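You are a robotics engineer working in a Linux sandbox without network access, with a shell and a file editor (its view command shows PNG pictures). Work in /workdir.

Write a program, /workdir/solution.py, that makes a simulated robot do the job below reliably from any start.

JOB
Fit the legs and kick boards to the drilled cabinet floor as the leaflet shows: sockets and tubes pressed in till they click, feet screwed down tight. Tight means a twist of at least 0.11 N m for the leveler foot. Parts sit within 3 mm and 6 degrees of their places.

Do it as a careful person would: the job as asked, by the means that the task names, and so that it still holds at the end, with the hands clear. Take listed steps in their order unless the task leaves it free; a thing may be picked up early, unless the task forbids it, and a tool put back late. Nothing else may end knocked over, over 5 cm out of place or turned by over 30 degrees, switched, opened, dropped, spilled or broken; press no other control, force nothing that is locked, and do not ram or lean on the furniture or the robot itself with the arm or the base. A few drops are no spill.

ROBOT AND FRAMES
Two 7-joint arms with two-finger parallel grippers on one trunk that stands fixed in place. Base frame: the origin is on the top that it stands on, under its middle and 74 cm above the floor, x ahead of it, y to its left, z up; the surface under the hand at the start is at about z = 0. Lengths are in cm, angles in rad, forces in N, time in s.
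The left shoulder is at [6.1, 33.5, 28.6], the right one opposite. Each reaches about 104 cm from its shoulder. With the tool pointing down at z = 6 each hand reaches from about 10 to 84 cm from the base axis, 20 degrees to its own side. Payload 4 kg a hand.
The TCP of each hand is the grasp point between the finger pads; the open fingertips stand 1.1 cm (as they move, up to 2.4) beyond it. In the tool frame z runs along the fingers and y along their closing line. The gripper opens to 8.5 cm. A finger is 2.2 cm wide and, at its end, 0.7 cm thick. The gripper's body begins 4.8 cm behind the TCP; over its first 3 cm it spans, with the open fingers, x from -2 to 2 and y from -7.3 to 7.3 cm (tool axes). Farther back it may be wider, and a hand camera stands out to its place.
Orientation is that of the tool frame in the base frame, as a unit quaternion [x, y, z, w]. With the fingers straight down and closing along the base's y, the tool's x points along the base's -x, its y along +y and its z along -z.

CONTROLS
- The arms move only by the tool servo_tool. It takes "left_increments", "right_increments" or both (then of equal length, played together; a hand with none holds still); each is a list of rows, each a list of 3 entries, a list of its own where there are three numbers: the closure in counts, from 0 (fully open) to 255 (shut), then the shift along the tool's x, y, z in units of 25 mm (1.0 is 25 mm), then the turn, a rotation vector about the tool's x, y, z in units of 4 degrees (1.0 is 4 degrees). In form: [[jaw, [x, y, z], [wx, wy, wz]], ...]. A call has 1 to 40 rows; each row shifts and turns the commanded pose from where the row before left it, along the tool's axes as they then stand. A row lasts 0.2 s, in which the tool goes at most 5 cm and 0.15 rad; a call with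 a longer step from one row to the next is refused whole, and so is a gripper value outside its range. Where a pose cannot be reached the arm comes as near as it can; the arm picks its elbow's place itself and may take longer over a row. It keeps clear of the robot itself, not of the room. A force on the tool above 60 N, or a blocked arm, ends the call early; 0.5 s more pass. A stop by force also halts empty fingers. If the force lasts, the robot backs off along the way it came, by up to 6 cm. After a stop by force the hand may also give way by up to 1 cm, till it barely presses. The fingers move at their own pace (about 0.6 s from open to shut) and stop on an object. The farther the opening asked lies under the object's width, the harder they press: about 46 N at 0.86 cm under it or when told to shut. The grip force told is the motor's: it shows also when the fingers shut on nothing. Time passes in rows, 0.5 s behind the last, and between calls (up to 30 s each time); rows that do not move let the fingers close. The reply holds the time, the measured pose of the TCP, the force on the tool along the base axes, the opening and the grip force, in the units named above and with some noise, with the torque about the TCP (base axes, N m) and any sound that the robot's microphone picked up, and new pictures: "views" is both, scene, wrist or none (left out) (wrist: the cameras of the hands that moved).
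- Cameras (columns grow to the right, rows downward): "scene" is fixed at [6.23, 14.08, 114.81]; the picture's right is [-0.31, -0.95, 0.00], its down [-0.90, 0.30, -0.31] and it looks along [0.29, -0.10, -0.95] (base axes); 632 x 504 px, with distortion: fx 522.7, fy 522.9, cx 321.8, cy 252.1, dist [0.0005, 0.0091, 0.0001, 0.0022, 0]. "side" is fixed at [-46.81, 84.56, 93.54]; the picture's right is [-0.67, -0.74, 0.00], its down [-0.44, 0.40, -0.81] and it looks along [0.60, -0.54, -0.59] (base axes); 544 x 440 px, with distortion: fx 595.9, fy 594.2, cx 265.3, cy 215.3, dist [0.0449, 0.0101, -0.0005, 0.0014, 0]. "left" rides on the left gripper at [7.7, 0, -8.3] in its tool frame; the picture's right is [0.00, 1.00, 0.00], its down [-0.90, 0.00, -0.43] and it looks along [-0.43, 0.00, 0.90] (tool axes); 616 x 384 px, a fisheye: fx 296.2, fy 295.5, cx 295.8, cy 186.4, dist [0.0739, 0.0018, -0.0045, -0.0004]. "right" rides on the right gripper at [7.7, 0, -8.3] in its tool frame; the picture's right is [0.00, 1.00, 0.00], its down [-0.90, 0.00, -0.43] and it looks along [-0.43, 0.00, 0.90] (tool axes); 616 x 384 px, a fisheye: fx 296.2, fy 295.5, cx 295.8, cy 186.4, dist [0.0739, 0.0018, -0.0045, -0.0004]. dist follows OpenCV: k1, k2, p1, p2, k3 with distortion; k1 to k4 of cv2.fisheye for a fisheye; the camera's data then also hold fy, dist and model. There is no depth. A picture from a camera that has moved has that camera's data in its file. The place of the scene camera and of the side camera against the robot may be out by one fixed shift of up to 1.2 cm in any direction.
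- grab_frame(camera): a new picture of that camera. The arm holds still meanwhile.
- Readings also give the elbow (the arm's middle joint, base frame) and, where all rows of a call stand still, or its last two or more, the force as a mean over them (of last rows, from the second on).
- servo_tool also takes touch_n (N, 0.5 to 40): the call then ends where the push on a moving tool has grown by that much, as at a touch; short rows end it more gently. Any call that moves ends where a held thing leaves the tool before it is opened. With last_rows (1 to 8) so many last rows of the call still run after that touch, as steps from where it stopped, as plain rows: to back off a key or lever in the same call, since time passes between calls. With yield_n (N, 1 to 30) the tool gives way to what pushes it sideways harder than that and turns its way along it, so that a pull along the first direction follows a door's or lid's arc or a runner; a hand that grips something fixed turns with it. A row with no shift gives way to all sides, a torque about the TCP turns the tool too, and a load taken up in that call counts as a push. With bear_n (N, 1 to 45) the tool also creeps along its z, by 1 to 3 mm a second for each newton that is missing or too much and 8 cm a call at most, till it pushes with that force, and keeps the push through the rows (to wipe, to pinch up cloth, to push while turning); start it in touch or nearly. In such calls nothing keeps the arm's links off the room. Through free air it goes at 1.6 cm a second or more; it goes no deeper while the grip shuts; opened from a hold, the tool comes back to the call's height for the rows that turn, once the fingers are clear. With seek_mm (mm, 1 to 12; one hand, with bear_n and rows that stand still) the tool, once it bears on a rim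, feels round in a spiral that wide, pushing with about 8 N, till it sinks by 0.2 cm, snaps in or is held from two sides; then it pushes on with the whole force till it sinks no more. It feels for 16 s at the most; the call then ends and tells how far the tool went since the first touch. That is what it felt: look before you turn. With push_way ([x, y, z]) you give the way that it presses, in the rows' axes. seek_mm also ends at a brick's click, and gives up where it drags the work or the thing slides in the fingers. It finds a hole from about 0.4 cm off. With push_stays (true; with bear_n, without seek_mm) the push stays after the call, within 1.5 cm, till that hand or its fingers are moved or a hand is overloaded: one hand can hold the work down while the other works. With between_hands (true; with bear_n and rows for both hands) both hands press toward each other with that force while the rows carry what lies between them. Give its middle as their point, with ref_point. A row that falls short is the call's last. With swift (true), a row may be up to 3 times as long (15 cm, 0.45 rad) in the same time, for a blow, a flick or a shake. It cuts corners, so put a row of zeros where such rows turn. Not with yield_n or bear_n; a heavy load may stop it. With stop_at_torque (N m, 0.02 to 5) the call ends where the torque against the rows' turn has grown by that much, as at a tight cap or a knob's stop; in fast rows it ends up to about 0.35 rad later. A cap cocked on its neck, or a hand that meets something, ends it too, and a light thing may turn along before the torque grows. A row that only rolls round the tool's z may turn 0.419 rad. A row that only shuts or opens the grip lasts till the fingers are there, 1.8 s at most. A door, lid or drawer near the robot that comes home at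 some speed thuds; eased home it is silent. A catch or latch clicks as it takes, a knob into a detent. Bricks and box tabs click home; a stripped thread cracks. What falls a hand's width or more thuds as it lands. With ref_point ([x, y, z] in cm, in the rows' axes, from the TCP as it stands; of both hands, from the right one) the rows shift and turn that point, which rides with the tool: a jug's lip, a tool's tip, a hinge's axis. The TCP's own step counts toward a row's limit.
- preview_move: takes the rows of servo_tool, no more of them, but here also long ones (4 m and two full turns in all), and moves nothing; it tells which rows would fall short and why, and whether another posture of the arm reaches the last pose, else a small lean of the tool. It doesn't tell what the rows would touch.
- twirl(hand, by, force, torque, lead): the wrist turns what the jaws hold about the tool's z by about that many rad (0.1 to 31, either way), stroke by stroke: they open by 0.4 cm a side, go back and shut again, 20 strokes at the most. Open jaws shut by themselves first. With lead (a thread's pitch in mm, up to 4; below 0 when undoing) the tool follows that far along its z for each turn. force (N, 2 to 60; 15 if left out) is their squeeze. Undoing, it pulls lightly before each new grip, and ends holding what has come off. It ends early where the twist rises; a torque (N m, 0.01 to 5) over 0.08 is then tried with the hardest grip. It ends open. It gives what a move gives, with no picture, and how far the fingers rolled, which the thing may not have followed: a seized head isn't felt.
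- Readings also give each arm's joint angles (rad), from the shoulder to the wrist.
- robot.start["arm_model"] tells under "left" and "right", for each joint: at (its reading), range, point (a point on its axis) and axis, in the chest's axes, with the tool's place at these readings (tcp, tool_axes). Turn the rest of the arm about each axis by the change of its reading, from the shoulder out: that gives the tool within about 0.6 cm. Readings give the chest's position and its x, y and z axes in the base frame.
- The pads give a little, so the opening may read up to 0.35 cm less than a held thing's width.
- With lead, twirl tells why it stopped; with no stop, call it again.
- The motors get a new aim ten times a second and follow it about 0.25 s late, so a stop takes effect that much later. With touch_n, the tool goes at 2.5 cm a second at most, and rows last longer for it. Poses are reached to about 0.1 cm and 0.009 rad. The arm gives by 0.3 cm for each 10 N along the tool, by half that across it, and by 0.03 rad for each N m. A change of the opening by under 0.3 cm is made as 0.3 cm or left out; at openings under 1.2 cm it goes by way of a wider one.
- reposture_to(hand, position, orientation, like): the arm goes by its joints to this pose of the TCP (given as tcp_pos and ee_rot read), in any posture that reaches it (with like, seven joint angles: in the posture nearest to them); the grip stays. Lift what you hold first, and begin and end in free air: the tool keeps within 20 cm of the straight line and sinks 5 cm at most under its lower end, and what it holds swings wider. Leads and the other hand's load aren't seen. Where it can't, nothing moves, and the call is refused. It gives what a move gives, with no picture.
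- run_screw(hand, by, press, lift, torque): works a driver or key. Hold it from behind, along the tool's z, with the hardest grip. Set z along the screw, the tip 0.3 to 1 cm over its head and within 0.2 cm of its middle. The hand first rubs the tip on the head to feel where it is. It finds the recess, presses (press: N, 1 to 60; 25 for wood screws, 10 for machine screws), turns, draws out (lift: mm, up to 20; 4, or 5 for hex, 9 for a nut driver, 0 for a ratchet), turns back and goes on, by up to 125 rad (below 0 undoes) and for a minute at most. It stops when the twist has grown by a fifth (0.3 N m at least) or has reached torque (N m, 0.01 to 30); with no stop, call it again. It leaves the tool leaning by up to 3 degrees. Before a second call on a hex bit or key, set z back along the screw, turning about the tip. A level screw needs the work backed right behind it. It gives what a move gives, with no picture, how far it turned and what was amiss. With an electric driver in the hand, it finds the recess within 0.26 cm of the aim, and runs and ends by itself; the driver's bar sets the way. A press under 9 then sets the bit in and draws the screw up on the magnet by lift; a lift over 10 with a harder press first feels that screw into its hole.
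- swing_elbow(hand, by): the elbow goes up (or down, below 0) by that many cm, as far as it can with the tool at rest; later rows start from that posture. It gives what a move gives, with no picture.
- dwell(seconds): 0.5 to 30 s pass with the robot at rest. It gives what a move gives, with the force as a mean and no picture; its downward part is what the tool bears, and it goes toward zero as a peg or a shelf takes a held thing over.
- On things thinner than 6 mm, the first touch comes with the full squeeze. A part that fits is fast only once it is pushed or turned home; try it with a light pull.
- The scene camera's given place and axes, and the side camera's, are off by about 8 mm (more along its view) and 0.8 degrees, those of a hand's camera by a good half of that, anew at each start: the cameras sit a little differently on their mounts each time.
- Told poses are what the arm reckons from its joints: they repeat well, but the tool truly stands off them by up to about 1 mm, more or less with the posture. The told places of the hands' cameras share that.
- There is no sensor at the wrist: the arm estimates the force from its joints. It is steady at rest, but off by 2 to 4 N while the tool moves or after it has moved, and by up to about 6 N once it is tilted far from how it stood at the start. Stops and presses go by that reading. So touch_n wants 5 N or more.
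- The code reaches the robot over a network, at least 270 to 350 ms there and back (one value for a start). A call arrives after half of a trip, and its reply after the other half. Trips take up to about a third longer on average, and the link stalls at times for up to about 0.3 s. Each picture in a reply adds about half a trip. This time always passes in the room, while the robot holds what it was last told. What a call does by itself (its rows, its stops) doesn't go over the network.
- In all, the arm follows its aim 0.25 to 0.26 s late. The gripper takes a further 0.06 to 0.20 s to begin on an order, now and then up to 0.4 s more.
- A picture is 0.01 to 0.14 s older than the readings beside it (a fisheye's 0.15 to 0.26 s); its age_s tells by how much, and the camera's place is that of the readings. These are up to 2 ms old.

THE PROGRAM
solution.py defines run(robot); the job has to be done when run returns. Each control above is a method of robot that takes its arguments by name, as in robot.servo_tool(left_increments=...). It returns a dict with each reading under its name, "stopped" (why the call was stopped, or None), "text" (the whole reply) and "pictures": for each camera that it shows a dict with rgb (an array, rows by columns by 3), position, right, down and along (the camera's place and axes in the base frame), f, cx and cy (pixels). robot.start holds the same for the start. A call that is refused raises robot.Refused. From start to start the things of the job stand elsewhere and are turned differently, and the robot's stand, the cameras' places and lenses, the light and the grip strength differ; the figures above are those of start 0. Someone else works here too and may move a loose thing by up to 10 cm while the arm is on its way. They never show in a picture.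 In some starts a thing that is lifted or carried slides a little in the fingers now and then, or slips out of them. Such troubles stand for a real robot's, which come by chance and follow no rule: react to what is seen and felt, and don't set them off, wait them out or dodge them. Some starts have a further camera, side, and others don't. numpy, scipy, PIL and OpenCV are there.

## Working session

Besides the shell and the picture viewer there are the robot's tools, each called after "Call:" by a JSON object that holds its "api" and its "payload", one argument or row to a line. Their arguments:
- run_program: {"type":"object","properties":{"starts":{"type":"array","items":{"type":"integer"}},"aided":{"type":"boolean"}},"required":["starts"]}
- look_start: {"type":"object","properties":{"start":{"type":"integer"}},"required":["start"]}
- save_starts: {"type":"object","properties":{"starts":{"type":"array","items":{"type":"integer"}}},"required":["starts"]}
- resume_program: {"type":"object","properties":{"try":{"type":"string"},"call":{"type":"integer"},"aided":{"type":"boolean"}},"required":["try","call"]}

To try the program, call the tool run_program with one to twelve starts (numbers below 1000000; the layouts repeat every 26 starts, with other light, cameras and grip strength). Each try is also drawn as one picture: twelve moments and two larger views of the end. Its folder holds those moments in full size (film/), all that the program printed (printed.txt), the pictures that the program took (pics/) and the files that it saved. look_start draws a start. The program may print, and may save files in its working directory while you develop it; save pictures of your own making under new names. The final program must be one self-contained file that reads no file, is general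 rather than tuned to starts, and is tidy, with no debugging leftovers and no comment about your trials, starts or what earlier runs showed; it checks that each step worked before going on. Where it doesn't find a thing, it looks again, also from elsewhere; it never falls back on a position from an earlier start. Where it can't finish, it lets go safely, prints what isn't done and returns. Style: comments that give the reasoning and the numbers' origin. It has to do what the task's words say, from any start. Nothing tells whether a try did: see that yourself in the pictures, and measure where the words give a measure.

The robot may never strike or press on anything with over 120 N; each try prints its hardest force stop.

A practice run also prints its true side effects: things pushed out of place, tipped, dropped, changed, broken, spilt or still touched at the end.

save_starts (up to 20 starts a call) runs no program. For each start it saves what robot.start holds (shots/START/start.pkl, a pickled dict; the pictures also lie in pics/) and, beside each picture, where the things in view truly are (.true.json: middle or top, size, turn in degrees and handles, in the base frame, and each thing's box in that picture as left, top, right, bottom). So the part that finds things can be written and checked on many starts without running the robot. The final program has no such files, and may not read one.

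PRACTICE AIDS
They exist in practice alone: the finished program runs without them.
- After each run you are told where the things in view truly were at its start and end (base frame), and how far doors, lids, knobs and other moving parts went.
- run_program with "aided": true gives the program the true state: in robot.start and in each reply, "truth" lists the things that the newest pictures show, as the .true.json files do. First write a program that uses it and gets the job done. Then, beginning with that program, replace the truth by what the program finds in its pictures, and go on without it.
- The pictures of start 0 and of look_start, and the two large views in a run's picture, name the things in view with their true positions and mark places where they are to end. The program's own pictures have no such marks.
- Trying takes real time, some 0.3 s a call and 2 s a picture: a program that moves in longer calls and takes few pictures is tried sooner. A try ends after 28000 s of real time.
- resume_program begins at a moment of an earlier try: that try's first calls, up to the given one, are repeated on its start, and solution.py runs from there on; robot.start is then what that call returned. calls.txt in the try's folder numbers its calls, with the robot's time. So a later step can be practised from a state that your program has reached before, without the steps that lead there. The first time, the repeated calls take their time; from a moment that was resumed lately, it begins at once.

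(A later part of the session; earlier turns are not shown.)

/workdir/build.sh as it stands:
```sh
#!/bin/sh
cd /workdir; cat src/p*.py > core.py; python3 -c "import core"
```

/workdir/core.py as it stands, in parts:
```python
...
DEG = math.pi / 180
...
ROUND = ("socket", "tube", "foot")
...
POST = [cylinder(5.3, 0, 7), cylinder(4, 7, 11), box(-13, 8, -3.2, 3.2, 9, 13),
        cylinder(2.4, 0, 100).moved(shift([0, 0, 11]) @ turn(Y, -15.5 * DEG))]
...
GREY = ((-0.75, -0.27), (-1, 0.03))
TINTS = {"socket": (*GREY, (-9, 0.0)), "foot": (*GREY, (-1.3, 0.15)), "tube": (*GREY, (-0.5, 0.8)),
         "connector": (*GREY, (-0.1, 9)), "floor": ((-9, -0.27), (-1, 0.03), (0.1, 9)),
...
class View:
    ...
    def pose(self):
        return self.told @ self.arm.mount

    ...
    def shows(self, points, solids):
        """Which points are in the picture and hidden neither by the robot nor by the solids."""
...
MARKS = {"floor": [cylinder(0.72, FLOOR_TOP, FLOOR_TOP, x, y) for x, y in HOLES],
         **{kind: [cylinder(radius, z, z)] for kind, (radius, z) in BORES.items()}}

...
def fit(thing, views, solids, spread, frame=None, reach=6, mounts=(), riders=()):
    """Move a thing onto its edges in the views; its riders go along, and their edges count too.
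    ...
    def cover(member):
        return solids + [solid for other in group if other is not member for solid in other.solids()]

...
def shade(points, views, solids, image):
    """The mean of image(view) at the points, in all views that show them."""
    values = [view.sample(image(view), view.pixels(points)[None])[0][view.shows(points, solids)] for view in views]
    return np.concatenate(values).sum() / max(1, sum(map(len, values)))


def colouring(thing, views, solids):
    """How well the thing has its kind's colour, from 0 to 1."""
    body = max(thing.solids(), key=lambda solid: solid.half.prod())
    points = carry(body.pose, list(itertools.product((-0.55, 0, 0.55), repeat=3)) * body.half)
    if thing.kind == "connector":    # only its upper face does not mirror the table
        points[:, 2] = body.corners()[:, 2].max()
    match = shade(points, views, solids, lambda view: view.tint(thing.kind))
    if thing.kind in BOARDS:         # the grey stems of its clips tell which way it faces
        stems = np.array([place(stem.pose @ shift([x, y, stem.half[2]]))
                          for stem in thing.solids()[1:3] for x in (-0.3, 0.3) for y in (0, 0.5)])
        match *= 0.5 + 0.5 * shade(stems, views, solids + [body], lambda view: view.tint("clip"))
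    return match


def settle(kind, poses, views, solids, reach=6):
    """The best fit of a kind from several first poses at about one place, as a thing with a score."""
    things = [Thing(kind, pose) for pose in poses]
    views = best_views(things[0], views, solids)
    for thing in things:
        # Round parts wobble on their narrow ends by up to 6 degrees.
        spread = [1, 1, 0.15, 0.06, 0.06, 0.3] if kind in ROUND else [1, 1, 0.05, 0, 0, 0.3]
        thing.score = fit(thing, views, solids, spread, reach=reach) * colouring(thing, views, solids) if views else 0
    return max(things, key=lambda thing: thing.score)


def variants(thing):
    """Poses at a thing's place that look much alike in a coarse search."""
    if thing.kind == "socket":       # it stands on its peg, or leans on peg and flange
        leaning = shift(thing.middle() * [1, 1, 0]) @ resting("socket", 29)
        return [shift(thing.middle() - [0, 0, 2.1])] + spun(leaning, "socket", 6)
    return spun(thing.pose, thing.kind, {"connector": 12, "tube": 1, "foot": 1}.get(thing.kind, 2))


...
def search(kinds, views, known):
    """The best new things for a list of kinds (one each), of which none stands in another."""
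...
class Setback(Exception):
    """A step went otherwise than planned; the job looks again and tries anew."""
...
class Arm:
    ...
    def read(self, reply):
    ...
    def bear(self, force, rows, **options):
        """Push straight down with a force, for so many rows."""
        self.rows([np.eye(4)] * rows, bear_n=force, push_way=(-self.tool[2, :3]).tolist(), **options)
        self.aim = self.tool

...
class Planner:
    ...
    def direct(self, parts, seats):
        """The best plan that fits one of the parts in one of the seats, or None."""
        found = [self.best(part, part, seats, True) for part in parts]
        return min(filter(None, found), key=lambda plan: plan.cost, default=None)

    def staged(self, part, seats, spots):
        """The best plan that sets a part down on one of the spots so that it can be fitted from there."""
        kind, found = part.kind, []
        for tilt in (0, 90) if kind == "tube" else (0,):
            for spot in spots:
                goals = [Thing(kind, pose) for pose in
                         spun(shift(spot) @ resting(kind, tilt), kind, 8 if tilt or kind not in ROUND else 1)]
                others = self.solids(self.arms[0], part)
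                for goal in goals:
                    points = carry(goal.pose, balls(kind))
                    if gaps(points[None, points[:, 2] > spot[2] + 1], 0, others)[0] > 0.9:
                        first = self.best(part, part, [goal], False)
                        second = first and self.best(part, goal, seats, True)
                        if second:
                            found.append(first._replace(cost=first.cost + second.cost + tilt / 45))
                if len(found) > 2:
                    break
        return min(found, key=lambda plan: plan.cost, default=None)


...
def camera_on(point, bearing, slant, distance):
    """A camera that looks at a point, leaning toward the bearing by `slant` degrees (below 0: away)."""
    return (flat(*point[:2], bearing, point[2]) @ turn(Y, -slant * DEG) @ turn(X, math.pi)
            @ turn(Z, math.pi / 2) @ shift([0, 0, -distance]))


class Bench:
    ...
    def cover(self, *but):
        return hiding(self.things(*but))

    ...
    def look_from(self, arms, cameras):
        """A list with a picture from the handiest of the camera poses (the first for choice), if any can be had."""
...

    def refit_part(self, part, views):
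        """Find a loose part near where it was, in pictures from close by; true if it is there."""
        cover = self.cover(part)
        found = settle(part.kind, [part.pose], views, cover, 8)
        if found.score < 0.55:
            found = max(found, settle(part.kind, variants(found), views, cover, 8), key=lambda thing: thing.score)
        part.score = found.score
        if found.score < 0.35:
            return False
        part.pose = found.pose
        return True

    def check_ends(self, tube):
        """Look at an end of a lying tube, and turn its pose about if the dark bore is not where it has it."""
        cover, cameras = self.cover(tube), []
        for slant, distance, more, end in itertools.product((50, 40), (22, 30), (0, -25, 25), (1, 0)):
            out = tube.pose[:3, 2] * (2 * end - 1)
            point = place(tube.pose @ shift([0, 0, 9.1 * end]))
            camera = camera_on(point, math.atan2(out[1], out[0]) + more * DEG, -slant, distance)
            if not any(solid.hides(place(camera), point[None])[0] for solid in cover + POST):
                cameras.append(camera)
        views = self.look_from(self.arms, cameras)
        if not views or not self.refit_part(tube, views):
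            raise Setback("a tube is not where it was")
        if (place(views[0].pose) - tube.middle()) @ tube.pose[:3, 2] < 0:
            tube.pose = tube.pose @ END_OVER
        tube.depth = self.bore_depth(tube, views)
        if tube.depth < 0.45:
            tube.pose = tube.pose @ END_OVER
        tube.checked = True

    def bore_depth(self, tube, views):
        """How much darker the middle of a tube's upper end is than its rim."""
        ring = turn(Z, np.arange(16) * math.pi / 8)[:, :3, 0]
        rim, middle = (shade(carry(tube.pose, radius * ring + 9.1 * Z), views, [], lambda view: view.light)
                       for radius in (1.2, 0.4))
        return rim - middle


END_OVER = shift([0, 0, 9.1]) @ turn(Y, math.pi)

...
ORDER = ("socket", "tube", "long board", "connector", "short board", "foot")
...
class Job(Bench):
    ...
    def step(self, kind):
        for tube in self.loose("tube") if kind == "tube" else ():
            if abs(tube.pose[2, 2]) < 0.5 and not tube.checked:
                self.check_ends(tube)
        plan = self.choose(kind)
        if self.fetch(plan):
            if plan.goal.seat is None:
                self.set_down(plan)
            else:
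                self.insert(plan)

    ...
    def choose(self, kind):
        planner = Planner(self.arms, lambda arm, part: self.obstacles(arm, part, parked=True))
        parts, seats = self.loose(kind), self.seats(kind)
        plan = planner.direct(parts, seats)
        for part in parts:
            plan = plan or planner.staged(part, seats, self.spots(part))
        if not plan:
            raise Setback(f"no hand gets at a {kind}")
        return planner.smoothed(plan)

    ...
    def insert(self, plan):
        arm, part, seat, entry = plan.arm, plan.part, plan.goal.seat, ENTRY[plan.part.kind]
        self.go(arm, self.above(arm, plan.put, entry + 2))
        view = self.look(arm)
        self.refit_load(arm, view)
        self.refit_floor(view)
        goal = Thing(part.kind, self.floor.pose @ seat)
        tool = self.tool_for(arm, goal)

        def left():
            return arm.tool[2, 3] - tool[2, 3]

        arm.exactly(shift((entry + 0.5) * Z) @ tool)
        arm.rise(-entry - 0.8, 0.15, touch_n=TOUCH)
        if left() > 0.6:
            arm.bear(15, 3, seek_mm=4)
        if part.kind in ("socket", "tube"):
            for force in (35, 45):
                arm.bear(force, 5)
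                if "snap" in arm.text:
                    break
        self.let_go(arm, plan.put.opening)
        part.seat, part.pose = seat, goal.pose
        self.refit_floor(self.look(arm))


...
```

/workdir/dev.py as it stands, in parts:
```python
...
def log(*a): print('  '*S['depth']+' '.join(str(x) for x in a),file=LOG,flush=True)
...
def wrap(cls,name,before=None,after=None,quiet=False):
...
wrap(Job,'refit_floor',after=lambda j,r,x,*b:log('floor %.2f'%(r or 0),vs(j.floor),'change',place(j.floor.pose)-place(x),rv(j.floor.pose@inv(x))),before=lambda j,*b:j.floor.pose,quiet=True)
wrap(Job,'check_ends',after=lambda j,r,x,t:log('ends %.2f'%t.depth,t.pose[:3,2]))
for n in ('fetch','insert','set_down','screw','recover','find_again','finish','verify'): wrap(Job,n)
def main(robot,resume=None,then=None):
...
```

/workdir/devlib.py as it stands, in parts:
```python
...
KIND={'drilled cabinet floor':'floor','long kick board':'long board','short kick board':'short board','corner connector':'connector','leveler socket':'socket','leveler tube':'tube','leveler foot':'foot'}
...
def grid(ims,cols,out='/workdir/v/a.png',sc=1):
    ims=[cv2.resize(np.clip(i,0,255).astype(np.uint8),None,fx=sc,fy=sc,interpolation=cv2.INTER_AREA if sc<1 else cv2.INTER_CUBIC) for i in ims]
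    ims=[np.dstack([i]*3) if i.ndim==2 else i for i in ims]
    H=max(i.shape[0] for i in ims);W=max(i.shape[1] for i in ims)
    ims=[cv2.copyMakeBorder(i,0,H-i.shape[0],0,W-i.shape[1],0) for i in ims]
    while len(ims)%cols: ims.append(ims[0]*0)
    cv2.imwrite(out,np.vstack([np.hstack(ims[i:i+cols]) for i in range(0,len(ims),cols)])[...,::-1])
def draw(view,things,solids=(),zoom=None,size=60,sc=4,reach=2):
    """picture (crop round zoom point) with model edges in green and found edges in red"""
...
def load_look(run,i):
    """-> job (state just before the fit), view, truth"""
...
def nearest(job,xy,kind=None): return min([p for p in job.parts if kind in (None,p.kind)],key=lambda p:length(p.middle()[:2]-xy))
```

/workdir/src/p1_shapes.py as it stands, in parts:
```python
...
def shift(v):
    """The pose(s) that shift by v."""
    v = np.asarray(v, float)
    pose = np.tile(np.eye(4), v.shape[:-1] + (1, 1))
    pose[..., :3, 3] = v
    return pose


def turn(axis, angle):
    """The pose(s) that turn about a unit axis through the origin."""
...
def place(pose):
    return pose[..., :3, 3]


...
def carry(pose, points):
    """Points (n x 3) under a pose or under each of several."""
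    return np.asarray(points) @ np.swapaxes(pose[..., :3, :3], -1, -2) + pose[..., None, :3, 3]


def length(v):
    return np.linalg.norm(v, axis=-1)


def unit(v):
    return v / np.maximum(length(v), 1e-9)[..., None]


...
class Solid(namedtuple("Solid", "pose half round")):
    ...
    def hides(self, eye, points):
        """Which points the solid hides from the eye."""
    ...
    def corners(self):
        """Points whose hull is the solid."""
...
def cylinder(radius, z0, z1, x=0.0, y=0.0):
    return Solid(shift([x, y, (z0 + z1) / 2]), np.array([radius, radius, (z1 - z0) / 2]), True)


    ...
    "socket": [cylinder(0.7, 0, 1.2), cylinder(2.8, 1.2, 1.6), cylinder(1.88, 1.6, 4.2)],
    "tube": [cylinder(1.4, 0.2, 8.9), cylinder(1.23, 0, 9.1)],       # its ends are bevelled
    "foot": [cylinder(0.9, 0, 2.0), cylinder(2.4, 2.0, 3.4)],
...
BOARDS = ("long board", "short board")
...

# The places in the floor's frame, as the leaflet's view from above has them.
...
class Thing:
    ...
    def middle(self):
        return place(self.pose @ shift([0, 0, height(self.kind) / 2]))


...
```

```bash
cd /workdir && grep -h -B1 "part tube" runs/011_start*/log.txt | cut -c1-200; cat > /tmp/r2.py <<'E'
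import sys; sys.path.insert(0,'/workdir')
from devlib import *
import re
ims=[]
for run in ('011_start0','011_start2','011_start9'):
    L=open(f'/workdir/runs/{run}/log.txt').read().split('\n')
    for a,b in zip(L,L[1:]):
        m=re.search(r'look (\d+)',a); k=re.search(r'part (\w+) \[ *([-\d.]+) +([-\d.]+)',b)
        if m and k:
            job,view,truth=load_look(run,int(m[1])); p=nearest(job,[float(k[2]),float(k[3])],k[1])
            ok=job.refit_part(p,[view]); c=p.middle()
            u=min([u for u in truth if KIND.get(u['name'])==p.kind],key=lambda u:length(c-u['centre']))
            print(run,m[1],p.kind,ok,'%.2f col %.2f'%(p.score,colouring(p,[view],job.cover(p))),c-u['centre'],'tilt %.1f'%(math.acos(p.pose[2,2])/DEG),u.get('tilt'), job.bore_depth(p,[view]) if p.kind=='tube' else '')
            if p.kind=='tube': ims.append(draw(view,[p],job.cover(p),p.middle(),100,2))
grid(ims,4)
E
python3 /tmp/r2.py
```

```text
    #112 look 20 right
    part tube [ 36.56 -13.27   1.26] tilt 89.2 sc 0.50 ERR [ 0.06 -0.17 -0.14] ttilt 90 moved [ 0.17 -0.2  -0.06]
--
    #114 look 21 right
    part tube [ 26.65 -14.2    1.43] tilt 90.2 sc 0.45 ERR [0.15 0.1  0.03] ttilt 90 moved [0.24 0.1  0.12]
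--
    #117 look 22 right
    part tube [ 21.94 -41.4    1.26] tilt 90.6 sc 0.45 ERR [-0.16 -0.   -0.14] ttilt 90 moved [-0.08 -0.01  0.01]
--
    #122 look 23 left
    part tube [ 33.16 -27.67   4.65] tilt 2.9 sc 0.49 ERR [-0.04 -0.17  0.05] ttilt 0 moved [ 0.05 -0.16  0.12]
--
    #145 look 26 left
    part tube [ 36.44 -13.14   1.25] tilt 92.3 sc 0.76 ERR [-0.06 -0.04 -0.15] ttilt 90 moved [-0.12  0.14 -0.01]
--
    #119 look 20 right
    part tube [ 35.57 -29.74   1.39] tilt 89.6 sc 0.61 ERR [ 0.07 -0.04 -0.01] ttilt 90 moved [ 0.11 -0.01  0.01]
--
    #121 look 21 right
    part tube [ 49.43 -26.23   1.46] tilt 90.4 sc 0.39 ERR [0.23 0.07 0.06] ttilt 90 moved [0.24 0.14 0.04]
--
    #125 look 22 right
    part tube [ 45.47 -12.73   4.53] tilt 0.8 sc 0.48 ERR [ 0.07 -0.23 -0.07] ttilt 0 moved [ 0.13 -0.21  0.05]
--
    #148 look 25 right
    part tube [28.65 -8.57  4.53] tilt 0.4 sc 0.27 ERR [-0.05 -0.07 -0.07] ttilt 0 moved [0. 0. 0.]
011_start0 8 socket True 0.62 col 1.00 [-0.05  0.05  0.11] tilt 4.5 4 
011_start0 11 socket True 0.70 col 0.98 [0.03 0.06 0.02] tilt 0.7 0 
011_start0 14 socket True 0.65 col 0.99 [ 0.12 -0.01  0.06] tilt 0.9 0 
011_start0 17 socket True 0.65 col 0.97 [ 0.14 -0.05  0.1 ] tilt 1.2 0 
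011_start2 8 socket True 0.60 col 0.98 [-0.06  0.08  0.04] tilt 0.8 0 
011_start2 11 socket True 0.58 col 0.98 [-0.1  -0.   -0.05] tilt 1.0 0 
011_start2 14 socket True 0.63 col 0.92 [-0.03 -0.    0.11] tilt 0.8 0 
011_start2 17 socket True 0.69 col 0.91 [-0.14 -0.1   0.05] tilt 0.4 0 
011_start2 20 tube True 0.57 col 0.91 [-0.13  0.   -0.03] tilt 90.1 90 0.5653162
011_start2 21 tube True 0.49 col 0.93 [0.1  0.08 0.13] tilt 89.7 90 0.046581347
011_start2 22 tube True 0.48 col 0.99 [-0.21 -0.06 -0.05] tilt 90.2 90 0.510468
011_start2 23 tube True 0.60 col 0.87 [ 0.21 -0.04 -0.15] tilt 3.6 0 1.5003392
011_start2 26 tube True 0.71 col 1.00 [-0.08 -0.02 -0.06] tilt 89.4 90 -0.19371411
011_start9 8 socket True 0.67 col 0.89 [-0.06  0.09  0.04] tilt 0.6 0 
011_start9 11 socket True 0.76 col 0.95 [0.05 0.06 0.1 ] tilt 0.6 0 
011_start9 14 socket True 0.63 col 0.98 [0.06 0.   0.08] tilt 0.8 0 
011_start9 17 socket True 0.67 col 0.95 [ 0.05 -0.06  0.1 ] tilt 0.7 0 
011_start9 20 tube True 0.67 col 1.00 [-0.01 -0.03  0.03] tilt 89.5 90 -0.08494255
011_start9 21 tube True 0.44 col 1.00 [0.18 0.03 0.18] tilt 89.5 90 0.03022319
011_start9 22 tube True 0.48 col 0.78 [ 0.02  0.35 -0.25] tilt 7.1 0 1.3330778
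011_start9 25 tube False 0.27 col 0.43 [-0.05 -0.07 -0.07] tilt 0.4 0 1.7841839
```

View /workdir/v/a.png

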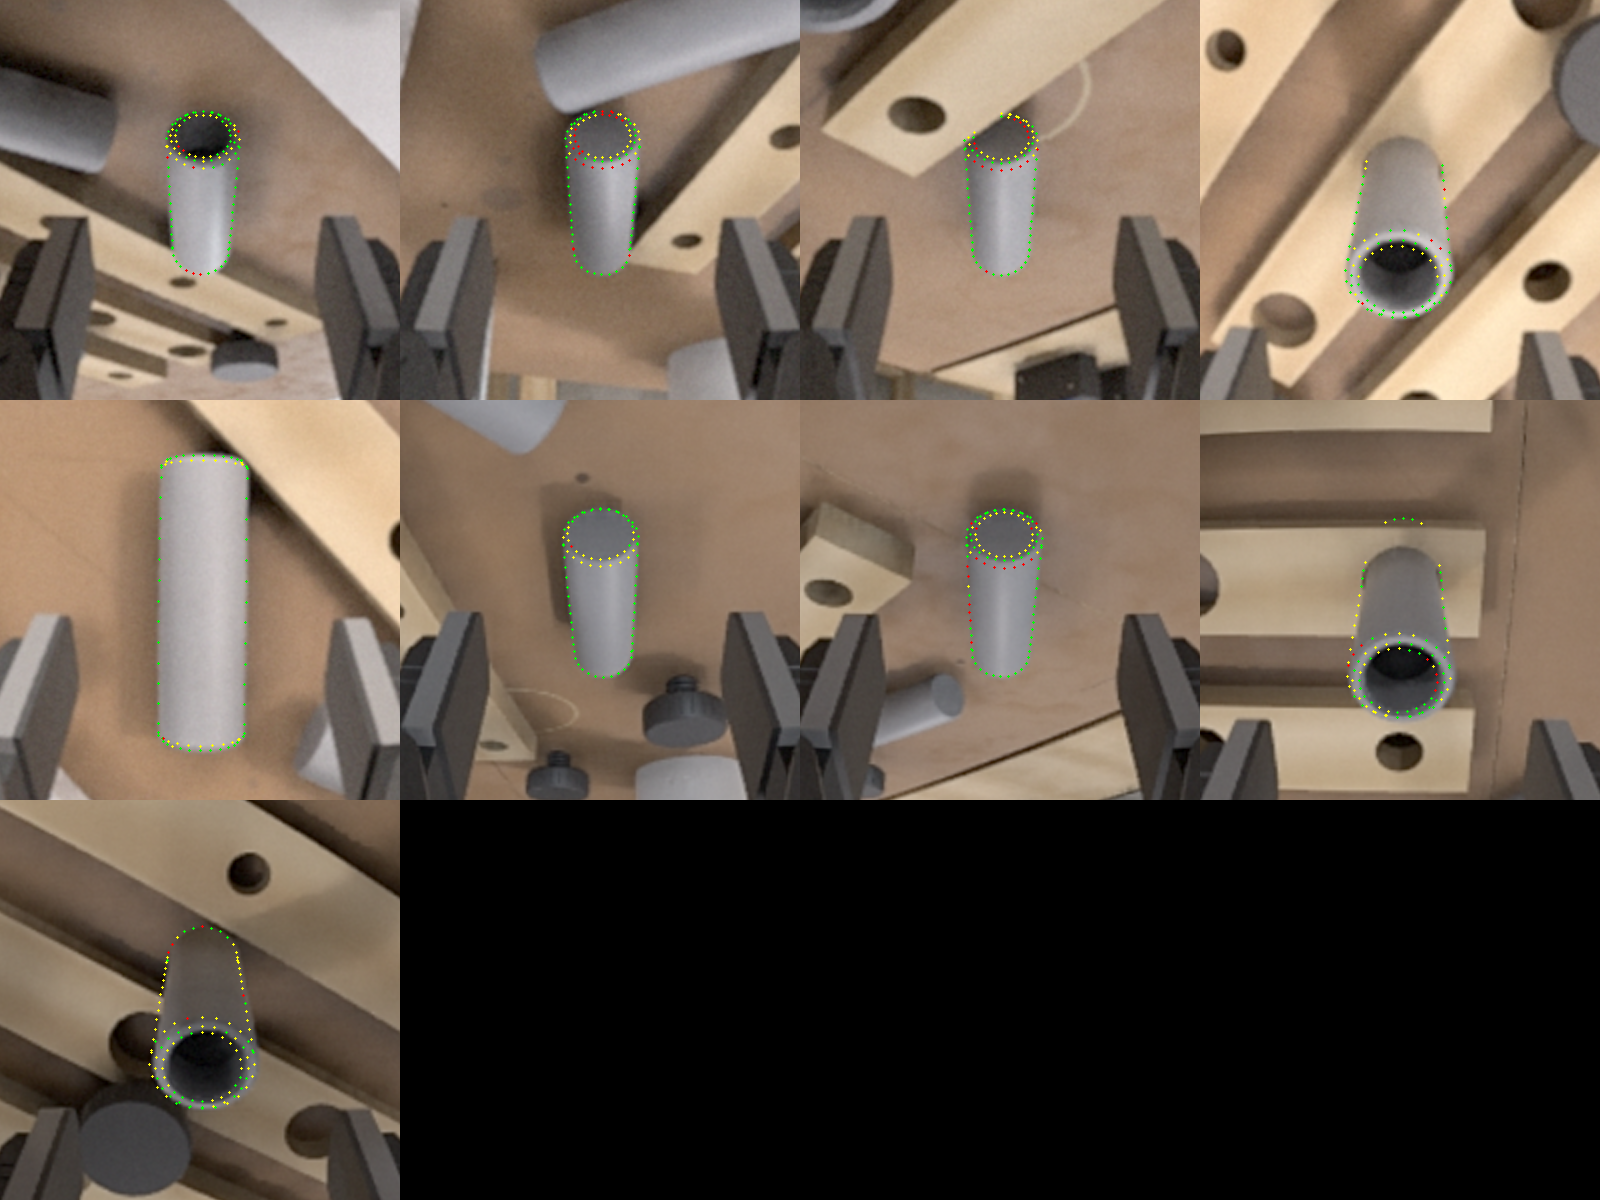

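```bash
cd /workdir && cat > /tmp/ed.py <<'E'
def sub(f,a,b,n=1):
    f='/workdir/src/'+f if '/' not in f else f
    import glob
    f=glob.glob(f+'*')[0]
    s=open(f).read(); assert s.count(a)>=1,(f,a); open(f,'w').write(s.replace(a,b) if n==0 else s.replace(a,b,n))
def span(f,a,b,new):
    import glob
    f=glob.glob('/workdir/src/'+f+'*')[0]
    s=open(f).read(); i=s.index(a); j=s.index(b,i) if b else len(s); open(f,'w').write(s[:i]+new+s[j:])
E
cp /tmp/ed.py dev/; python3 - <<'E'
import sys; sys.path.insert(0,'/tmp')
from ed import *
sub('p1','[cylinder(1.4, 0.2, 8.9), cylinder(1.23, 0, 9.1)],       # its ends are bevelled','[cylinder(1.4, 0.12, 8.98), cylinder(1.06, 0, 9.1)],     # bevelled ends, one with a bore')
sub('p1','BORES = {"socket": (1.5, 4.2), "tube": (1.05, 9.1)}            # radius and height of the open end\n','')
sub('p3','''         **{kind: [cylinder(radius, z, z)] for kind, (radius, z) in BORES.items()}}''','''         "socket": [cylinder(1.5, 4.2, 4.2)]}''')
sub('p3','''        # Round parts wobble on their narrow ends by up to 6 degrees.
        spread = [1, 1, 0.15, 0.06, 0.06, 0.3] if kind in ROUND else [1, 1, 0.05, 0, 0, 0.3]
        thing.score = fit(thing, views, solids, spread, reach=reach) * colouring(thing, views, solids) if views else 0''','''        # Sockets and feet wobble on their narrow ends by up to 6 degrees.
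        lean = {"socket": 0.06, "foot": 0.06, "tube": 0.015}.get(kind, 0)
        match = fit(thing, views, solids, [1, 1, 0.05 + lean, lean, lean, 0.3], reach=reach) if views else 0
        thing.score = match and match * colouring(thing, views, solids)''')
sub('p3','''    if thing.kind == "connector":    # only its upper face does not mirror the table
        points[:, 2] = body.corners()[:, 2].max()
''','''    if thing.kind == "connector":    # only its upper face does not mirror the table
        points[:, 2] = body.corners()[:, 2].max()
''')
sub('p3','"tube": (*GREY, (-0.5, 0.8)),','"tube": (*GREY, (-0.65, 0.8)),')
sub('p6','''        rim, middle = (shade(carry(tube.pose, radius * ring + 9.1 * Z), views, [], lambda view: view.light)
                       for radius in (1.2, 0.4))
        return rim - middle''','''        middle, *rim = (shade(carry(tube.pose, radius * ring + 9.1 * Z), views, self.cover(tube),
                              lambda view: view.light) for radius in (0.4, 1.1, 1.2))
        return max(rim) - middle''')
E
./build.sh; sed -i 's/job.bore_depth(p,\[view\]) if p.kind==.tube. else ..)/[job.bore_depth(q,[view]).round(2) for q in (p,Thing("tube",p.pose@END_OVER)) if (place(view.pose)-q.middle())@q.pose[:3,2]>0 and not job.parts.append(q) and not job.parts.remove(p)] if p.kind=="tube" else "")/' /tmp/r2.py; python3 /tmp/r2.py | grep tube
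```

```text
011_start2 20 tube True 0.56 col 0.94 [-0.07 -0.06 -0.07] tilt 89.4 90 [np.float32(0.64)]
011_start2 21 tube True 0.46 col 0.93 [ 0.22  0.12 -0.07] tilt 89.4 90 [np.float32(0.02)]
011_start2 22 tube True 0.57 col 1.00 [-0.13  0.03 -0.14] tilt 91.0 90 [np.float32(0.22)]
011_start2 23 tube True 0.66 col 0.88 [ 0.03 -0.13 -0.08] tilt 0.9 0 [np.float32(1.82)]
011_start2 26 tube True 0.74 col 1.00 [-0.04 -0.05 -0.11] tilt 89.2 90 [np.float32(-0.29)]
011_start9 20 tube True 0.56 col 1.00 [ 0.1  -0.04 -0.01] tilt 88.7 90 [np.float32(-0.05)]
011_start9 21 tube True 0.42 col 1.00 [0.19 0.03 0.02] tilt 90.5 90 [np.float32(-0.04)]
011_start9 22 tube True 0.58 col 0.83 [ 0.05 -0.1  -0.12] tilt 1.1 0 [np.float32(1.49)]
011_start9 25 tube False 0.30 col 0.43 [-0.05 -0.07 -0.07] tilt 0.4 0 [np.float32(1.78)]
```

```bash
cd /workdir && python3 - <<'E'
import sys; sys.path.insert(0,'/tmp')
from ed import *
span('p6','    def refit_part(self, part, views):','END_OVER = ','''    def refit_part(self, part, views):
        """Find a loose part near where it was, in pictures from close by; true if it is there."""
        cover = self.cover(part)
        found = settle(part.kind, [part.pose], views, cover, 8)
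        if found.score < 0.55:
            found = max(found, settle(part.kind, variants(found), views, cover, 8), key=lambda thing: thing.score)
        part.score = found.score
        if found.score < 0.25:
            return False
        part.pose = found.pose
        if part.kind == "tube":
            self.read_ends(part, views[0])
        return True

    def read_ends(self, tube, view):
        """If an end of the tube shows, turn its pose so that the dark bore is at its top."""
        ring, cover = turn(Z, np.arange(16) * math.pi / 8)[:, :3, 0], self.cover(tube)
        for shown in (tube.pose, tube.pose @ END_OVER):
            end = shown @ shift([0, 0, 9.1])
            if unit(place(view.pose) - place(end)) @ end[:3, 2] > 0.45 and view.shows(carry(end, ring), cover).mean() > 0.6:
                middle, *rim = (shade(carry(end, radius * ring), [view], cover, lambda view: view.light)
                                for radius in (0.4, 1.1, 1.2))
                # The bore is 0.6 to 1.8 darker than the rim, the closed end's middle 0.2 at most.
                tube.pose, tube.checked = shown if max(rim) - middle > 0.4 else shown @ END_OVER, True
                tube.depth = max(rim) - middle

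    def check_ends(self, tube):
        """Look at an end of a lying tube, if a hand camera can get to see one."""
        cover, cameras, ring = self.cover(tube) + POST, [], turn(Z, np.arange(8) * math.pi / 4)[:, :3, 0]
        for slant, more, distance, end in itertools.product((50, 40, 33), (0, -20, 20, -35, 35), (22, 30, 17), (1, 0)):
            out = tube.pose[:3, 2] * (2 * end - 1)
            rim = carry(tube.pose, ring + 9.1 * end * Z)
            camera = camera_on(rim.mean(0), math.atan2(out[1], out[0]) + more * DEG, -slant, distance)
            if -camera[:3, 2] @ out > 0.5 and not any(solid.hides(place(camera), rim).any() for solid in cover):
                cameras.append(camera)
        views = self.look_from(self.arms, cameras) if cameras else []
        if views and not self.refit_part(tube, views):
            raise Setback("a tube is not where it was")


''')
sub('p5','''    def staged(self, part, seats, spots):
        """The best plan that sets a part down on one of the spots so that it can be fitted from there."""
        kind, found = part.kind, []
        for tilt in (0, 90) if kind == "tube" else (0,):''','''    def staged(self, part, seats, spots):
        """The best plan that sets a part down on one of the spots so that it can be fitted from there."""
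        kind, found = part.kind, []
        for tilt in (0,) if kind != "tube" else (0, 90) if part.checked else (90,):''')
sub('p6','''            if abs(tube.pose[2, 2]) < 0.5 and not tube.checked:
                self.check_ends(tube)
''','''            tube.checked |= abs(tube.pose[2, 2]) > 0.5       # a standing one shows its top when it is fetched
            if not tube.checked:
                self.check_ends(tube)
''')
sub('p6','plan = planner.direct(parts, seats)','plan = planner.direct([part for part in parts if part.checked or kind != "tube"], seats)')
sub('p6','''        if left() > 0.6:
            arm.bear(15, 3, seek_mm=4)''','''        if left() > (1.4 if part.kind == "foot" else 0.6):
            arm.bear(15, 3, seek_mm=4)''')
sub('p6','''        part.seat, part.pose = seat, goal.pose
''','''        part.seat, part.pose = seat, goal.pose
''')
sub('/workdir/dev.py',"wrap(Job,'check_ends',after=lambda j,r,x,t:log('ends %.2f'%t.depth,t.pose[:3,2]))","wrap(Job,'check_ends'); wrap(Job,'read_ends',after=lambda j,r,x,t,v:log('ends',t.checked,t.__dict__.pop('depth',None),t.pose[:3,2]),quiet=True)")
E
./build.sh; cat > solution.py <<'E'
import sys; sys.path.insert(0,'/workdir')
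import dev, core
core.ORDER=core.ORDER[:5]
def run(robot): dev.main(robot)
E
```

```text
(no output)
```

Call:
{"api": "run_program", "payload": {
  "starts": [0,2,9,7,10,13],
  "aided": true
}}

```text
start 0: the program ran to its end; ended at 332 s after 144 calls; force stops 0; side effects: none; picture: runs/012_start0/film.png
truly, at the start (base frame, cm): drilled cabinet floor middle [26.2, 2.4, 0.9], turned 88.0 degrees; long kick board middle [35.4, 45.5, 4.5], turned -36.0 degrees; short kick board middle [37.5, 30.2, 4.5], turned 180.0 degrees; corner connector middle [36.9, 23.9, 4.5], turned -124.0 degrees; leveler socket middle [25.3, -22.6, 2.2], turned 46.0 degrees; leveler socket middle [35.7, -42.6, 2.1], turned 89.0 degrees; leveler socket middle [41.8, -19.5, 2.3], turned -90.0 degrees; leveler socket middle [50.4, -19.5, 2.3], turned -90.0 degrees; leveler tube middle [5.1, -20.8, 1.4], turned -64.0 degrees; leveler tube middle [45.8, 0.3, 1.4], turned 138.0 degrees; leveler tube middle [45.9, -41.3, 1.4], turned -36.0 degrees; leveler tube middle [53.8, -31.4, 4.6], turned 49.0 degrees; leveler foot middle [55.0, -39.9, 1.7], turned -106.0 degrees; leveler foot middle [45.2, -30.8, 1.7], turned 144.0 degrees; leveler foot middle [8.2, -10.1, 1.7], turned -164.0 degrees; leveler foot middle [24.5, -47.3, 1.7], turned 69.0 degrees
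truly, at the end (base frame, cm): drilled cabinet floor middle [26.1, 2.4, 0.9], turned 88.0 degrees; long kick board middle [35.4, 45.5, 4.5], turned -36.0 degrees; short kick board middle [37.5, 30.2, 4.5], turned 180.0 degrees; corner connector middle [36.9, 23.9, 4.5], turned -124.0 degrees; leveler socket middle [33.2, -7.4, 2.7], turned 41.0 degrees; leveler socket middle [19.0, 12.2, 2.7], turned -149.0 degrees; leveler socket middle [18.2, -6.7, 2.7], turned -92.0 degrees; leveler socket middle [33.9, 11.6, 2.7], turned 162.0 degrees; leveler tube middle [5.1, -20.8, 1.4], turned -64.0 degrees; leveler tube middle [33.9, 11.6, 6.9], turned -32.0 degrees; leveler tube middle [53.3, -46.9, 1.4], turned -126.0 degrees; leveler tube middle [33.2, -7.4, 6.9], turned 61.0 degrees; leveler foot middle [55.0, -39.9, 1.7], turned -106.0 degrees; leveler foot middle [45.2, -30.8, 1.7], turned 144.0 degrees; leveler foot middle [8.2, -10.1, 1.7], turned -164.0 degrees; leveler foot middle [24.5, -47.3, 1.7], turned 69.0 degrees
; (then or Job.run)(job)
                ~~~~~~~~~~~~~~~~~^^^^^
  File "/workdir/core.py", line 1378, in run
    self.assemble()
    ~~~~~~~~~~~~~^^
  File "/workdir/core.py", line 1385, in assemble
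    self.step(kind)
    ~~~~~~~~~^^^^^^
  File "/workdir/dev.py", line 37, in g
    r=f(self,*a,**k)
  File "/workdir/core.py", line 1393, in step
    if self.fetch(plan):
       ~~~~~~~~~~^^^^^^
  File "/workdir/dev.py", line 37, in g
    r=f(self,*a,**k)
  File "/workdir/core.py", line 1446, in fetch
    raise Setback(f"a {part.kind} is not where it was")
core.Setback: a tube is not where it was

t 331.0 calls 144 cpu 25

start 2: the program ran to its end; ended at 643 s after 306 calls; force stops 0; side effects: none; picture: runs/012_start2/film.png
truly, at the start (base frame, cm): drilled cabinet floor middle [37.1, 7.9, 0.9], turned 177.0 degrees; long kick board middle [28.8, 47.8, 4.5], turned 3.0 degrees; short kick board middle [35.8, 29.9, 4.5], turned -10.0 degrees; corner connector middle [15.8, -10.3, 4.5], turned -8.0 degrees; leveler socket middle [18.4, -17.9, 2.1], turned -141.0 degrees; leveler socket middle [13.3, 14.3, 2.1], turned -91.0 degrees; leveler socket middle [41.8, -19.5, 2.3], turned -90.0 degrees; leveler socket middle [47.7, -42.8, 2.1], turned -64.0 degrees; leveler tube middle [36.5, -13.1, 1.4], turned 136.0 degrees; leveler tube middle [26.5, -14.3, 1.4], turned -159.0 degrees; leveler tube middle [33.2, -27.5, 4.6], turned -5.0 degrees; leveler tube middle [22.1, -41.4, 1.4], turned -137.0 degrees; leveler foot middle [18.6, -30.2, 1.7], turned -120.0 degrees; leveler foot middle [41.0, -31.2, 1.7], turned 163.0 degrees; leveler foot middle [52.5, -24.0, 1.7], turned 71.0 degrees; leveler foot middle [39.2, -38.5, 1.8], turned 2.0 degrees
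truly, at the end (base frame, cm): drilled cabinet floor middle [36.9, 7.9, 0.9], turned 178.0 degrees; long kick board middle [36.0, 17.1, 6.4], turned 178.0 degrees; short kick board middle [47.9, 6.4, 11.6], turned 88.0 degrees; corner connector middle [50.2, 18.7, 6.3], turned 180.0 degrees; leveler socket middle [46.7, 15.1, 2.7], turned -99.0 degrees; leveler socket middle [27.7, 15.8, 2.7], turned -107.0 degrees; leveler socket middle [46.1, 0.1, 2.7], turned -83.0 degrees; leveler socket middle [27.1, 0.8, 2.7], turned 54.0 degrees; leveler tube middle [27.1, 0.8, 6.9], turned -47.0 degrees; leveler tube middle [46.1, 0.1, 6.9], turned -113.0 degrees; leveler tube middle [46.7, 15.1, 6.9], turned 68.0 degrees; leveler tube middle [27.7, 15.8, 6.9], turned 138.0 degrees; leveler foot middle [18.6, -30.2, 1.7], turned -120.0 degrees; leveler foot middle [41.0, -31.2, 1.7], turned 163.0 degrees; leveler foot middle [52.5, -24.0, 1.7], turned 71.0 degrees; leveler foot middle [39.2, -38.5, 1.8], turned 2.0 degrees
t 641.9 calls 287 cpu 37

start 9: the program ran to its end; ended at 626 s after 274 calls; force stops 0; side effects: none; picture: runs/012_start9/film.png
truly, at the start (base frame, cm): drilled cabinet floor middle [32.2, 21.4, 0.9], turned -79.0 degrees; long kick board middle [32.5, 54.7, 4.5], turned 180.0 degrees; short kick board middle [32.5, 45.2, 4.5], turned 180.0 degrees; corner connector middle [8.4, 16.4, 4.5], turned 133.0 degrees; leveler socket middle [19.6, -4.5, 2.3], turned -90.0 degrees; leveler socket middle [5.1, -14.5, 2.1], turned -91.0 degrees; leveler socket middle [36.8, -4.5, 2.3], turned -90.0 degrees; leveler socket middle [45.4, -4.5, 2.3], turned -90.0 degrees; leveler tube middle [28.7, -8.5, 4.6], turned 103.0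 degrees; leveler tube middle [49.2, -26.3, 1.4], turned -52.0 degrees; leveler tube middle [35.5, -29.7, 1.4], turned 173.0 degrees; leveler tube middle [45.4, -12.5, 4.6], turned -90.0 degrees; leveler foot middle [12.4, -23.0, 1.7], turned -165.0 degrees; leveler foot middle [8.8, 6.1, 1.7], turned -45.0 degrees; leveler foot middle [29.7, -16.2, 1.7], turned -133.0 degrees; leveler foot middle [24.3, -32.8, 1.7], turned -101.0 degrees
truly, at the end (base frame, cm): drilled cabinet floor middle [32.3, 21.2, 0.9], turned -79.0 degrees; long kick board middle [23.6, 18.3, 6.3], turned -79.0 degrees; short kick board middle [29.4, 42.2, 3.6], turned -162.0 degrees; corner connector middle [12.1, 26.1, 1.3], turned -43.0 degrees; leveler socket middle [23.1, 29.1, 2.7], turned -79.0 degrees; leveler socket middle [41.5, 13.3, 2.7], turned -37.0 degrees; leveler socket middle [26.7, 10.5, 2.7], turned -34.0 degrees; leveler socket middle [37.9, 32.0, 2.7], turned -34.0 degrees; leveler tube middle [23.1, 29.1, 6.9], turned 23.0 degrees; leveler tube middle [26.7, 10.5, 6.9], turned -33.0 degrees; leveler tube middle [37.9, 32.0, 6.9], turned 40.0 degrees; leveler tube middle [41.5, 13.3, 6.9], turned -34.0 degrees; leveler foot middle [12.4, -23.0, 1.7], turned -165.0 degrees; leveler foot middle [8.8, 6.1, 1.7], turned -45.0 degrees; leveler foot middle [29.7, -16.2, 1.7], turned -133.0 degrees; leveler foot middle [24.3, -32.8, 1.7], turned -101.0 degrees
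t 625.6 calls 267 cpu 38

start 7: the program ran to its end; ended at 573 s after 260 calls; force stops 0; side effects: none; picture: runs/012_start7/film.png
truly, at the start (base frame, cm): drilled cabinet floor middle [29.0, -7.0, 0.9], turned -2.0 degrees; long kick board middle [31.9, 37.0, 4.5], turned -143.0 degrees; short kick board middle [37.5, 20.2, 4.5], turned 180.0 degrees; corner connector middle [43.7, 12.8, 4.5], turned 17.0 degrees; leveler socket middle [30.7, -57.2, 2.1], turned 167.0 degrees; leveler socket middle [33.2, -29.5, 2.3], turned -90.0 degrees; leveler socket middle [41.8, -29.5, 2.3], turned -90.0 degrees; leveler socket middle [50.4, -29.5, 2.3], turned -90.0 degrees; leveler tube middle [18.9, -36.0, 1.4], turned 56.0 degrees; leveler tube middle [20.4, -41.7, 4.6], turned 92.0 degrees; leveler tube middle [16.9, -28.1, 1.4], turned 134.0 degrees; leveler tube middle [50.4, -37.5, 4.6], turned -90.0 degrees; leveler foot middle [55.2, -57.2, 1.7], turned -114.0 degrees; leveler foot middle [33.4, -40.8, 1.7], turned -65.0 degrees; leveler foot middle [44.5, -55.4, 1.7], turned 62.0 degrees; leveler foot middle [50.4, -45.0, 1.9], turned -90.0 degrees
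truly, at the end (base frame, cm): drilled cabinet floor middle [28.9, -7.5, 0.9], turned 0.0 degrees; long kick board middle [30.2, -16.6, 6.3], turned 1.0 degrees; short kick board middle [17.3, -6.2, 8.8], turned -96.0 degrees; corner connector middle [15.0, -18.6, 6.5], turned -6.0 degrees; leveler socket middle [19.4, -15.0, 2.7], turned -87.0 degrees; leveler socket middle [38.4, -15.0, 2.7], turned -75.0 degrees; leveler socket middle [19.4, 0.0, 2.7], turned -30.0 degrees; leveler socket middle [38.4, 0.0, 2.7], turned -30.0 degrees; leveler tube middle [38.4, -15.0, 6.9], turned -61.0 degrees; leveler tube middle [19.4, -15.0, 6.9], turned 83.0 degrees; leveler tube middle [19.3, 0.1, 6.9], turned 44.0 degrees; leveler tube middle [38.4, 0.0, 6.9], turned -86.0 degrees; leveler foot middle [55.2, -57.2, 1.7], turned -114.0 degrees; leveler foot middle [33.4, -40.8, 1.7], turned -65.0 degrees; leveler foot middle [44.5, -55.4, 1.7], turned 62.0 degrees; leveler foot middle [50.4, -45.0, 1.9], turned -90.0 degrees
t 572.7 calls 255 cpu 31

start 10: the program ran to its end; ended at 458 s after 200 calls; force stops 0; side effects: none; picture: runs/012_start10/film.png
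truly, at the start (base frame, cm): drilled cabinet floor middle [37.9, 5.1, 0.9], turned -95.0 degrees; long kick board middle [47.9, 41.6, 4.5], turned -4.0 degrees; short kick board middle [40.1, 29.9, 4.5], turned 15.0 degrees; corner connector middle [11.2, 7.2, 4.5], turned -107.0 degrees; leveler socket middle [16.1, -12.0, 2.1], turned -26.0 degrees; leveler socket middle [33.2, -19.5, 2.3], turned -90.0 degrees; leveler socket middle [25.3, -24.4, 2.2], turned 13.0 degrees; leveler socket middle [45.5, -22.7, 2.3], turned -71.0 degrees; leveler tube middle [3.7, -16.9, 1.4], turned 74.0 degrees; leveler tube middle [18.6, -1.5, 1.4], turned -78.0 degrees; leveler tube middle [33.6, -49.1, 1.4], turned 42.0 degrees; leveler tube middle [56.0, -28.4, 1.4], turned -10.0 degrees; leveler foot middle [23.7, -45.7, 1.7], turned 81.0 degrees; leveler foot middle [44.9, -44.2, 1.7], turned -176.0 degrees; leveler foot middle [18.4, -36.1, 1.7], turned -163.0 degrees; leveler foot middle [55.0, -38.2, 1.7], turned -89.0 degrees
truly, at the end (base frame, cm): drilled cabinet floor middle [37.9, 5.1, 0.9], turned -95.0 degrees; long kick board middle [47.9, 41.6, 4.5], turned -4.0 degrees; short kick board middle [40.1, 29.9, 4.5], turned 15.0 degrees; corner connector middle [11.2, 7.2, 4.5], turned -107.0 degrees; leveler socket middle [29.6, -3.8, 2.7], turned -1.0 degrees; leveler socket middle [46.1, 13.9, 2.7], turned -65.0 degrees; leveler socket middle [44.6, -5.0, 2.7], turned 24.0 degrees; leveler socket middle [31.2, 15.2, 2.7], turned -17.0 degrees; leveler tube middle [46.1, 13.9, 6.9], turned -65.0 degrees; leveler tube middle [44.6, -5.0, 6.9], turned -65.0 degrees; leveler tube middle [29.6, -3.8, 6.9], turned -50.0 degrees; leveler tube middle [31.2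, 15.2, 6.9], turned -35.0 degrees; leveler foot middle [23.7, -45.7, 1.7], turned 81.0 degrees; leveler foot middle [44.9, -44.2, 1.7], turned -176.0 degrees; leveler foot middle [18.4, -36.1, 1.7], turned -163.0 degrees; leveler foot middle [55.0, -38.2, 1.7], turned -89.0 degrees

    self.step(kind)
    ~~~~~~~~~^^^^^^
  File "/workdir/dev.py", line 37, in g
    r=f(self,*a,**k)
  File "/workdir/core.py", line 1397, in step
    self.insert(plan)
    ~~~~~~~~~~~^^^^^^
  File "/workdir/dev.py", line 37, in g
    r=f(self,*a,**k)
  File "/workdir/core.py", line 1515, in insert
    self.refit_floor(self.look(arm))
    ~~~~~~~~~~~~~~~~^^^^^^^^^^^^^^^^
  File "/workdir/dev.py", line 37, in g
    r=f(self,*a,**k)
  File "/workdir/core.py", line 1320, in refit_floor
    raise Setback("the cabinet floor is not where it was")
core.Setback: the cabinet floor is not where it was

t 456.8 calls 197 cpu 32

start 13: the program ran to its end; ended at 652 s after 290 calls; force stops 0; side effects: none; picture: runs/012_start13/film.png
truly, at the start (base frame, cm): drilled cabinet floor middle [38.3, -7.8, 0.9], turned -91.0 degrees; long kick board middle [37.5, 29.7, 4.5], turned 180.0 degrees; short kick board middle [37.5, 20.2, 4.5], turned 180.0 degrees; corner connector middle [32.0, 11.8, 4.5], turned 76.0 degrees; leveler socket middle [12.6, -50.2, 2.1], turned 133.0 degrees; leveler socket middle [11.5, -8.6, 2.1], turned 132.0 degrees; leveler socket middle [33.2, -38.2, 2.3], turned 47.0 degrees; leveler socket middle [50.4, -29.5, 2.3], turned -90.0 degrees; leveler tube middle [17.6, -38.3, 1.4], turned 54.0 degrees; leveler tube middle [11.2, -20.0, 1.4], turned 66.0 degrees; leveler tube middle [19.0, -22.9, 1.4], turned -111.0 degrees; leveler tube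 middle [46.4, -55.8, 1.4], turned 174.0 degrees; leveler foot middle [26.2, -52.0, 1.7], turned -14.0 degrees; leveler foot middle [24.6, -37.4, 1.7], turned -24.0 degrees; leveler foot middle [55.4, -40.4, 1.7], turned 160.0 degrees; leveler foot middle [36.5, -51.2, 1.7], turned -176.0 degrees
truly, at the end (base frame, cm): drilled cabinet floor middle [38.1, -7.8, 0.9], turned -91.0 degrees; long kick board middle [29.0, -8.8, 6.3], turned -90.0 degrees; short kick board middle [39.4, 3.1, 11.8], turned -180.0 degrees; corner connector middle [27.1, 5.5, 6.4], turned -93.0 degrees; leveler socket middle [30.5, -17.2, 2.7], turned 169.0 degrees; leveler socket middle [45.8, 1.6, 2.7], turned -124.0 degrees; leveler socket middle [30.8, 1.8, 2.7], turned 75.0 degrees; leveler socket middle [45.5, -17.4, 2.7], turned -76.0 degrees; leveler tube middle [45.5, -17.4, 6.9], turned 44.0 degrees; leveler tube middle [30.5, -17.2, 6.9], turned 103.0 degrees; leveler tube middle [45.8, 1.6, 6.9], turned -141.0 degrees; leveler tube middle [30.8, 1.8, 6.9], turned 149.0 degrees; leveler foot middle [26.2, -52.0, 1.7], turned -14.0 degrees; leveler foot middle [24.6, -37.4, 1.7], turned -24.0 degrees; leveler foot middle [55.4, -40.4, 1.7], turned 160.0 degrees; leveler foot middle [36.5, -51.2, 1.7], turned -176.0 degrees
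t 650.9 calls 282 cpu 37
```

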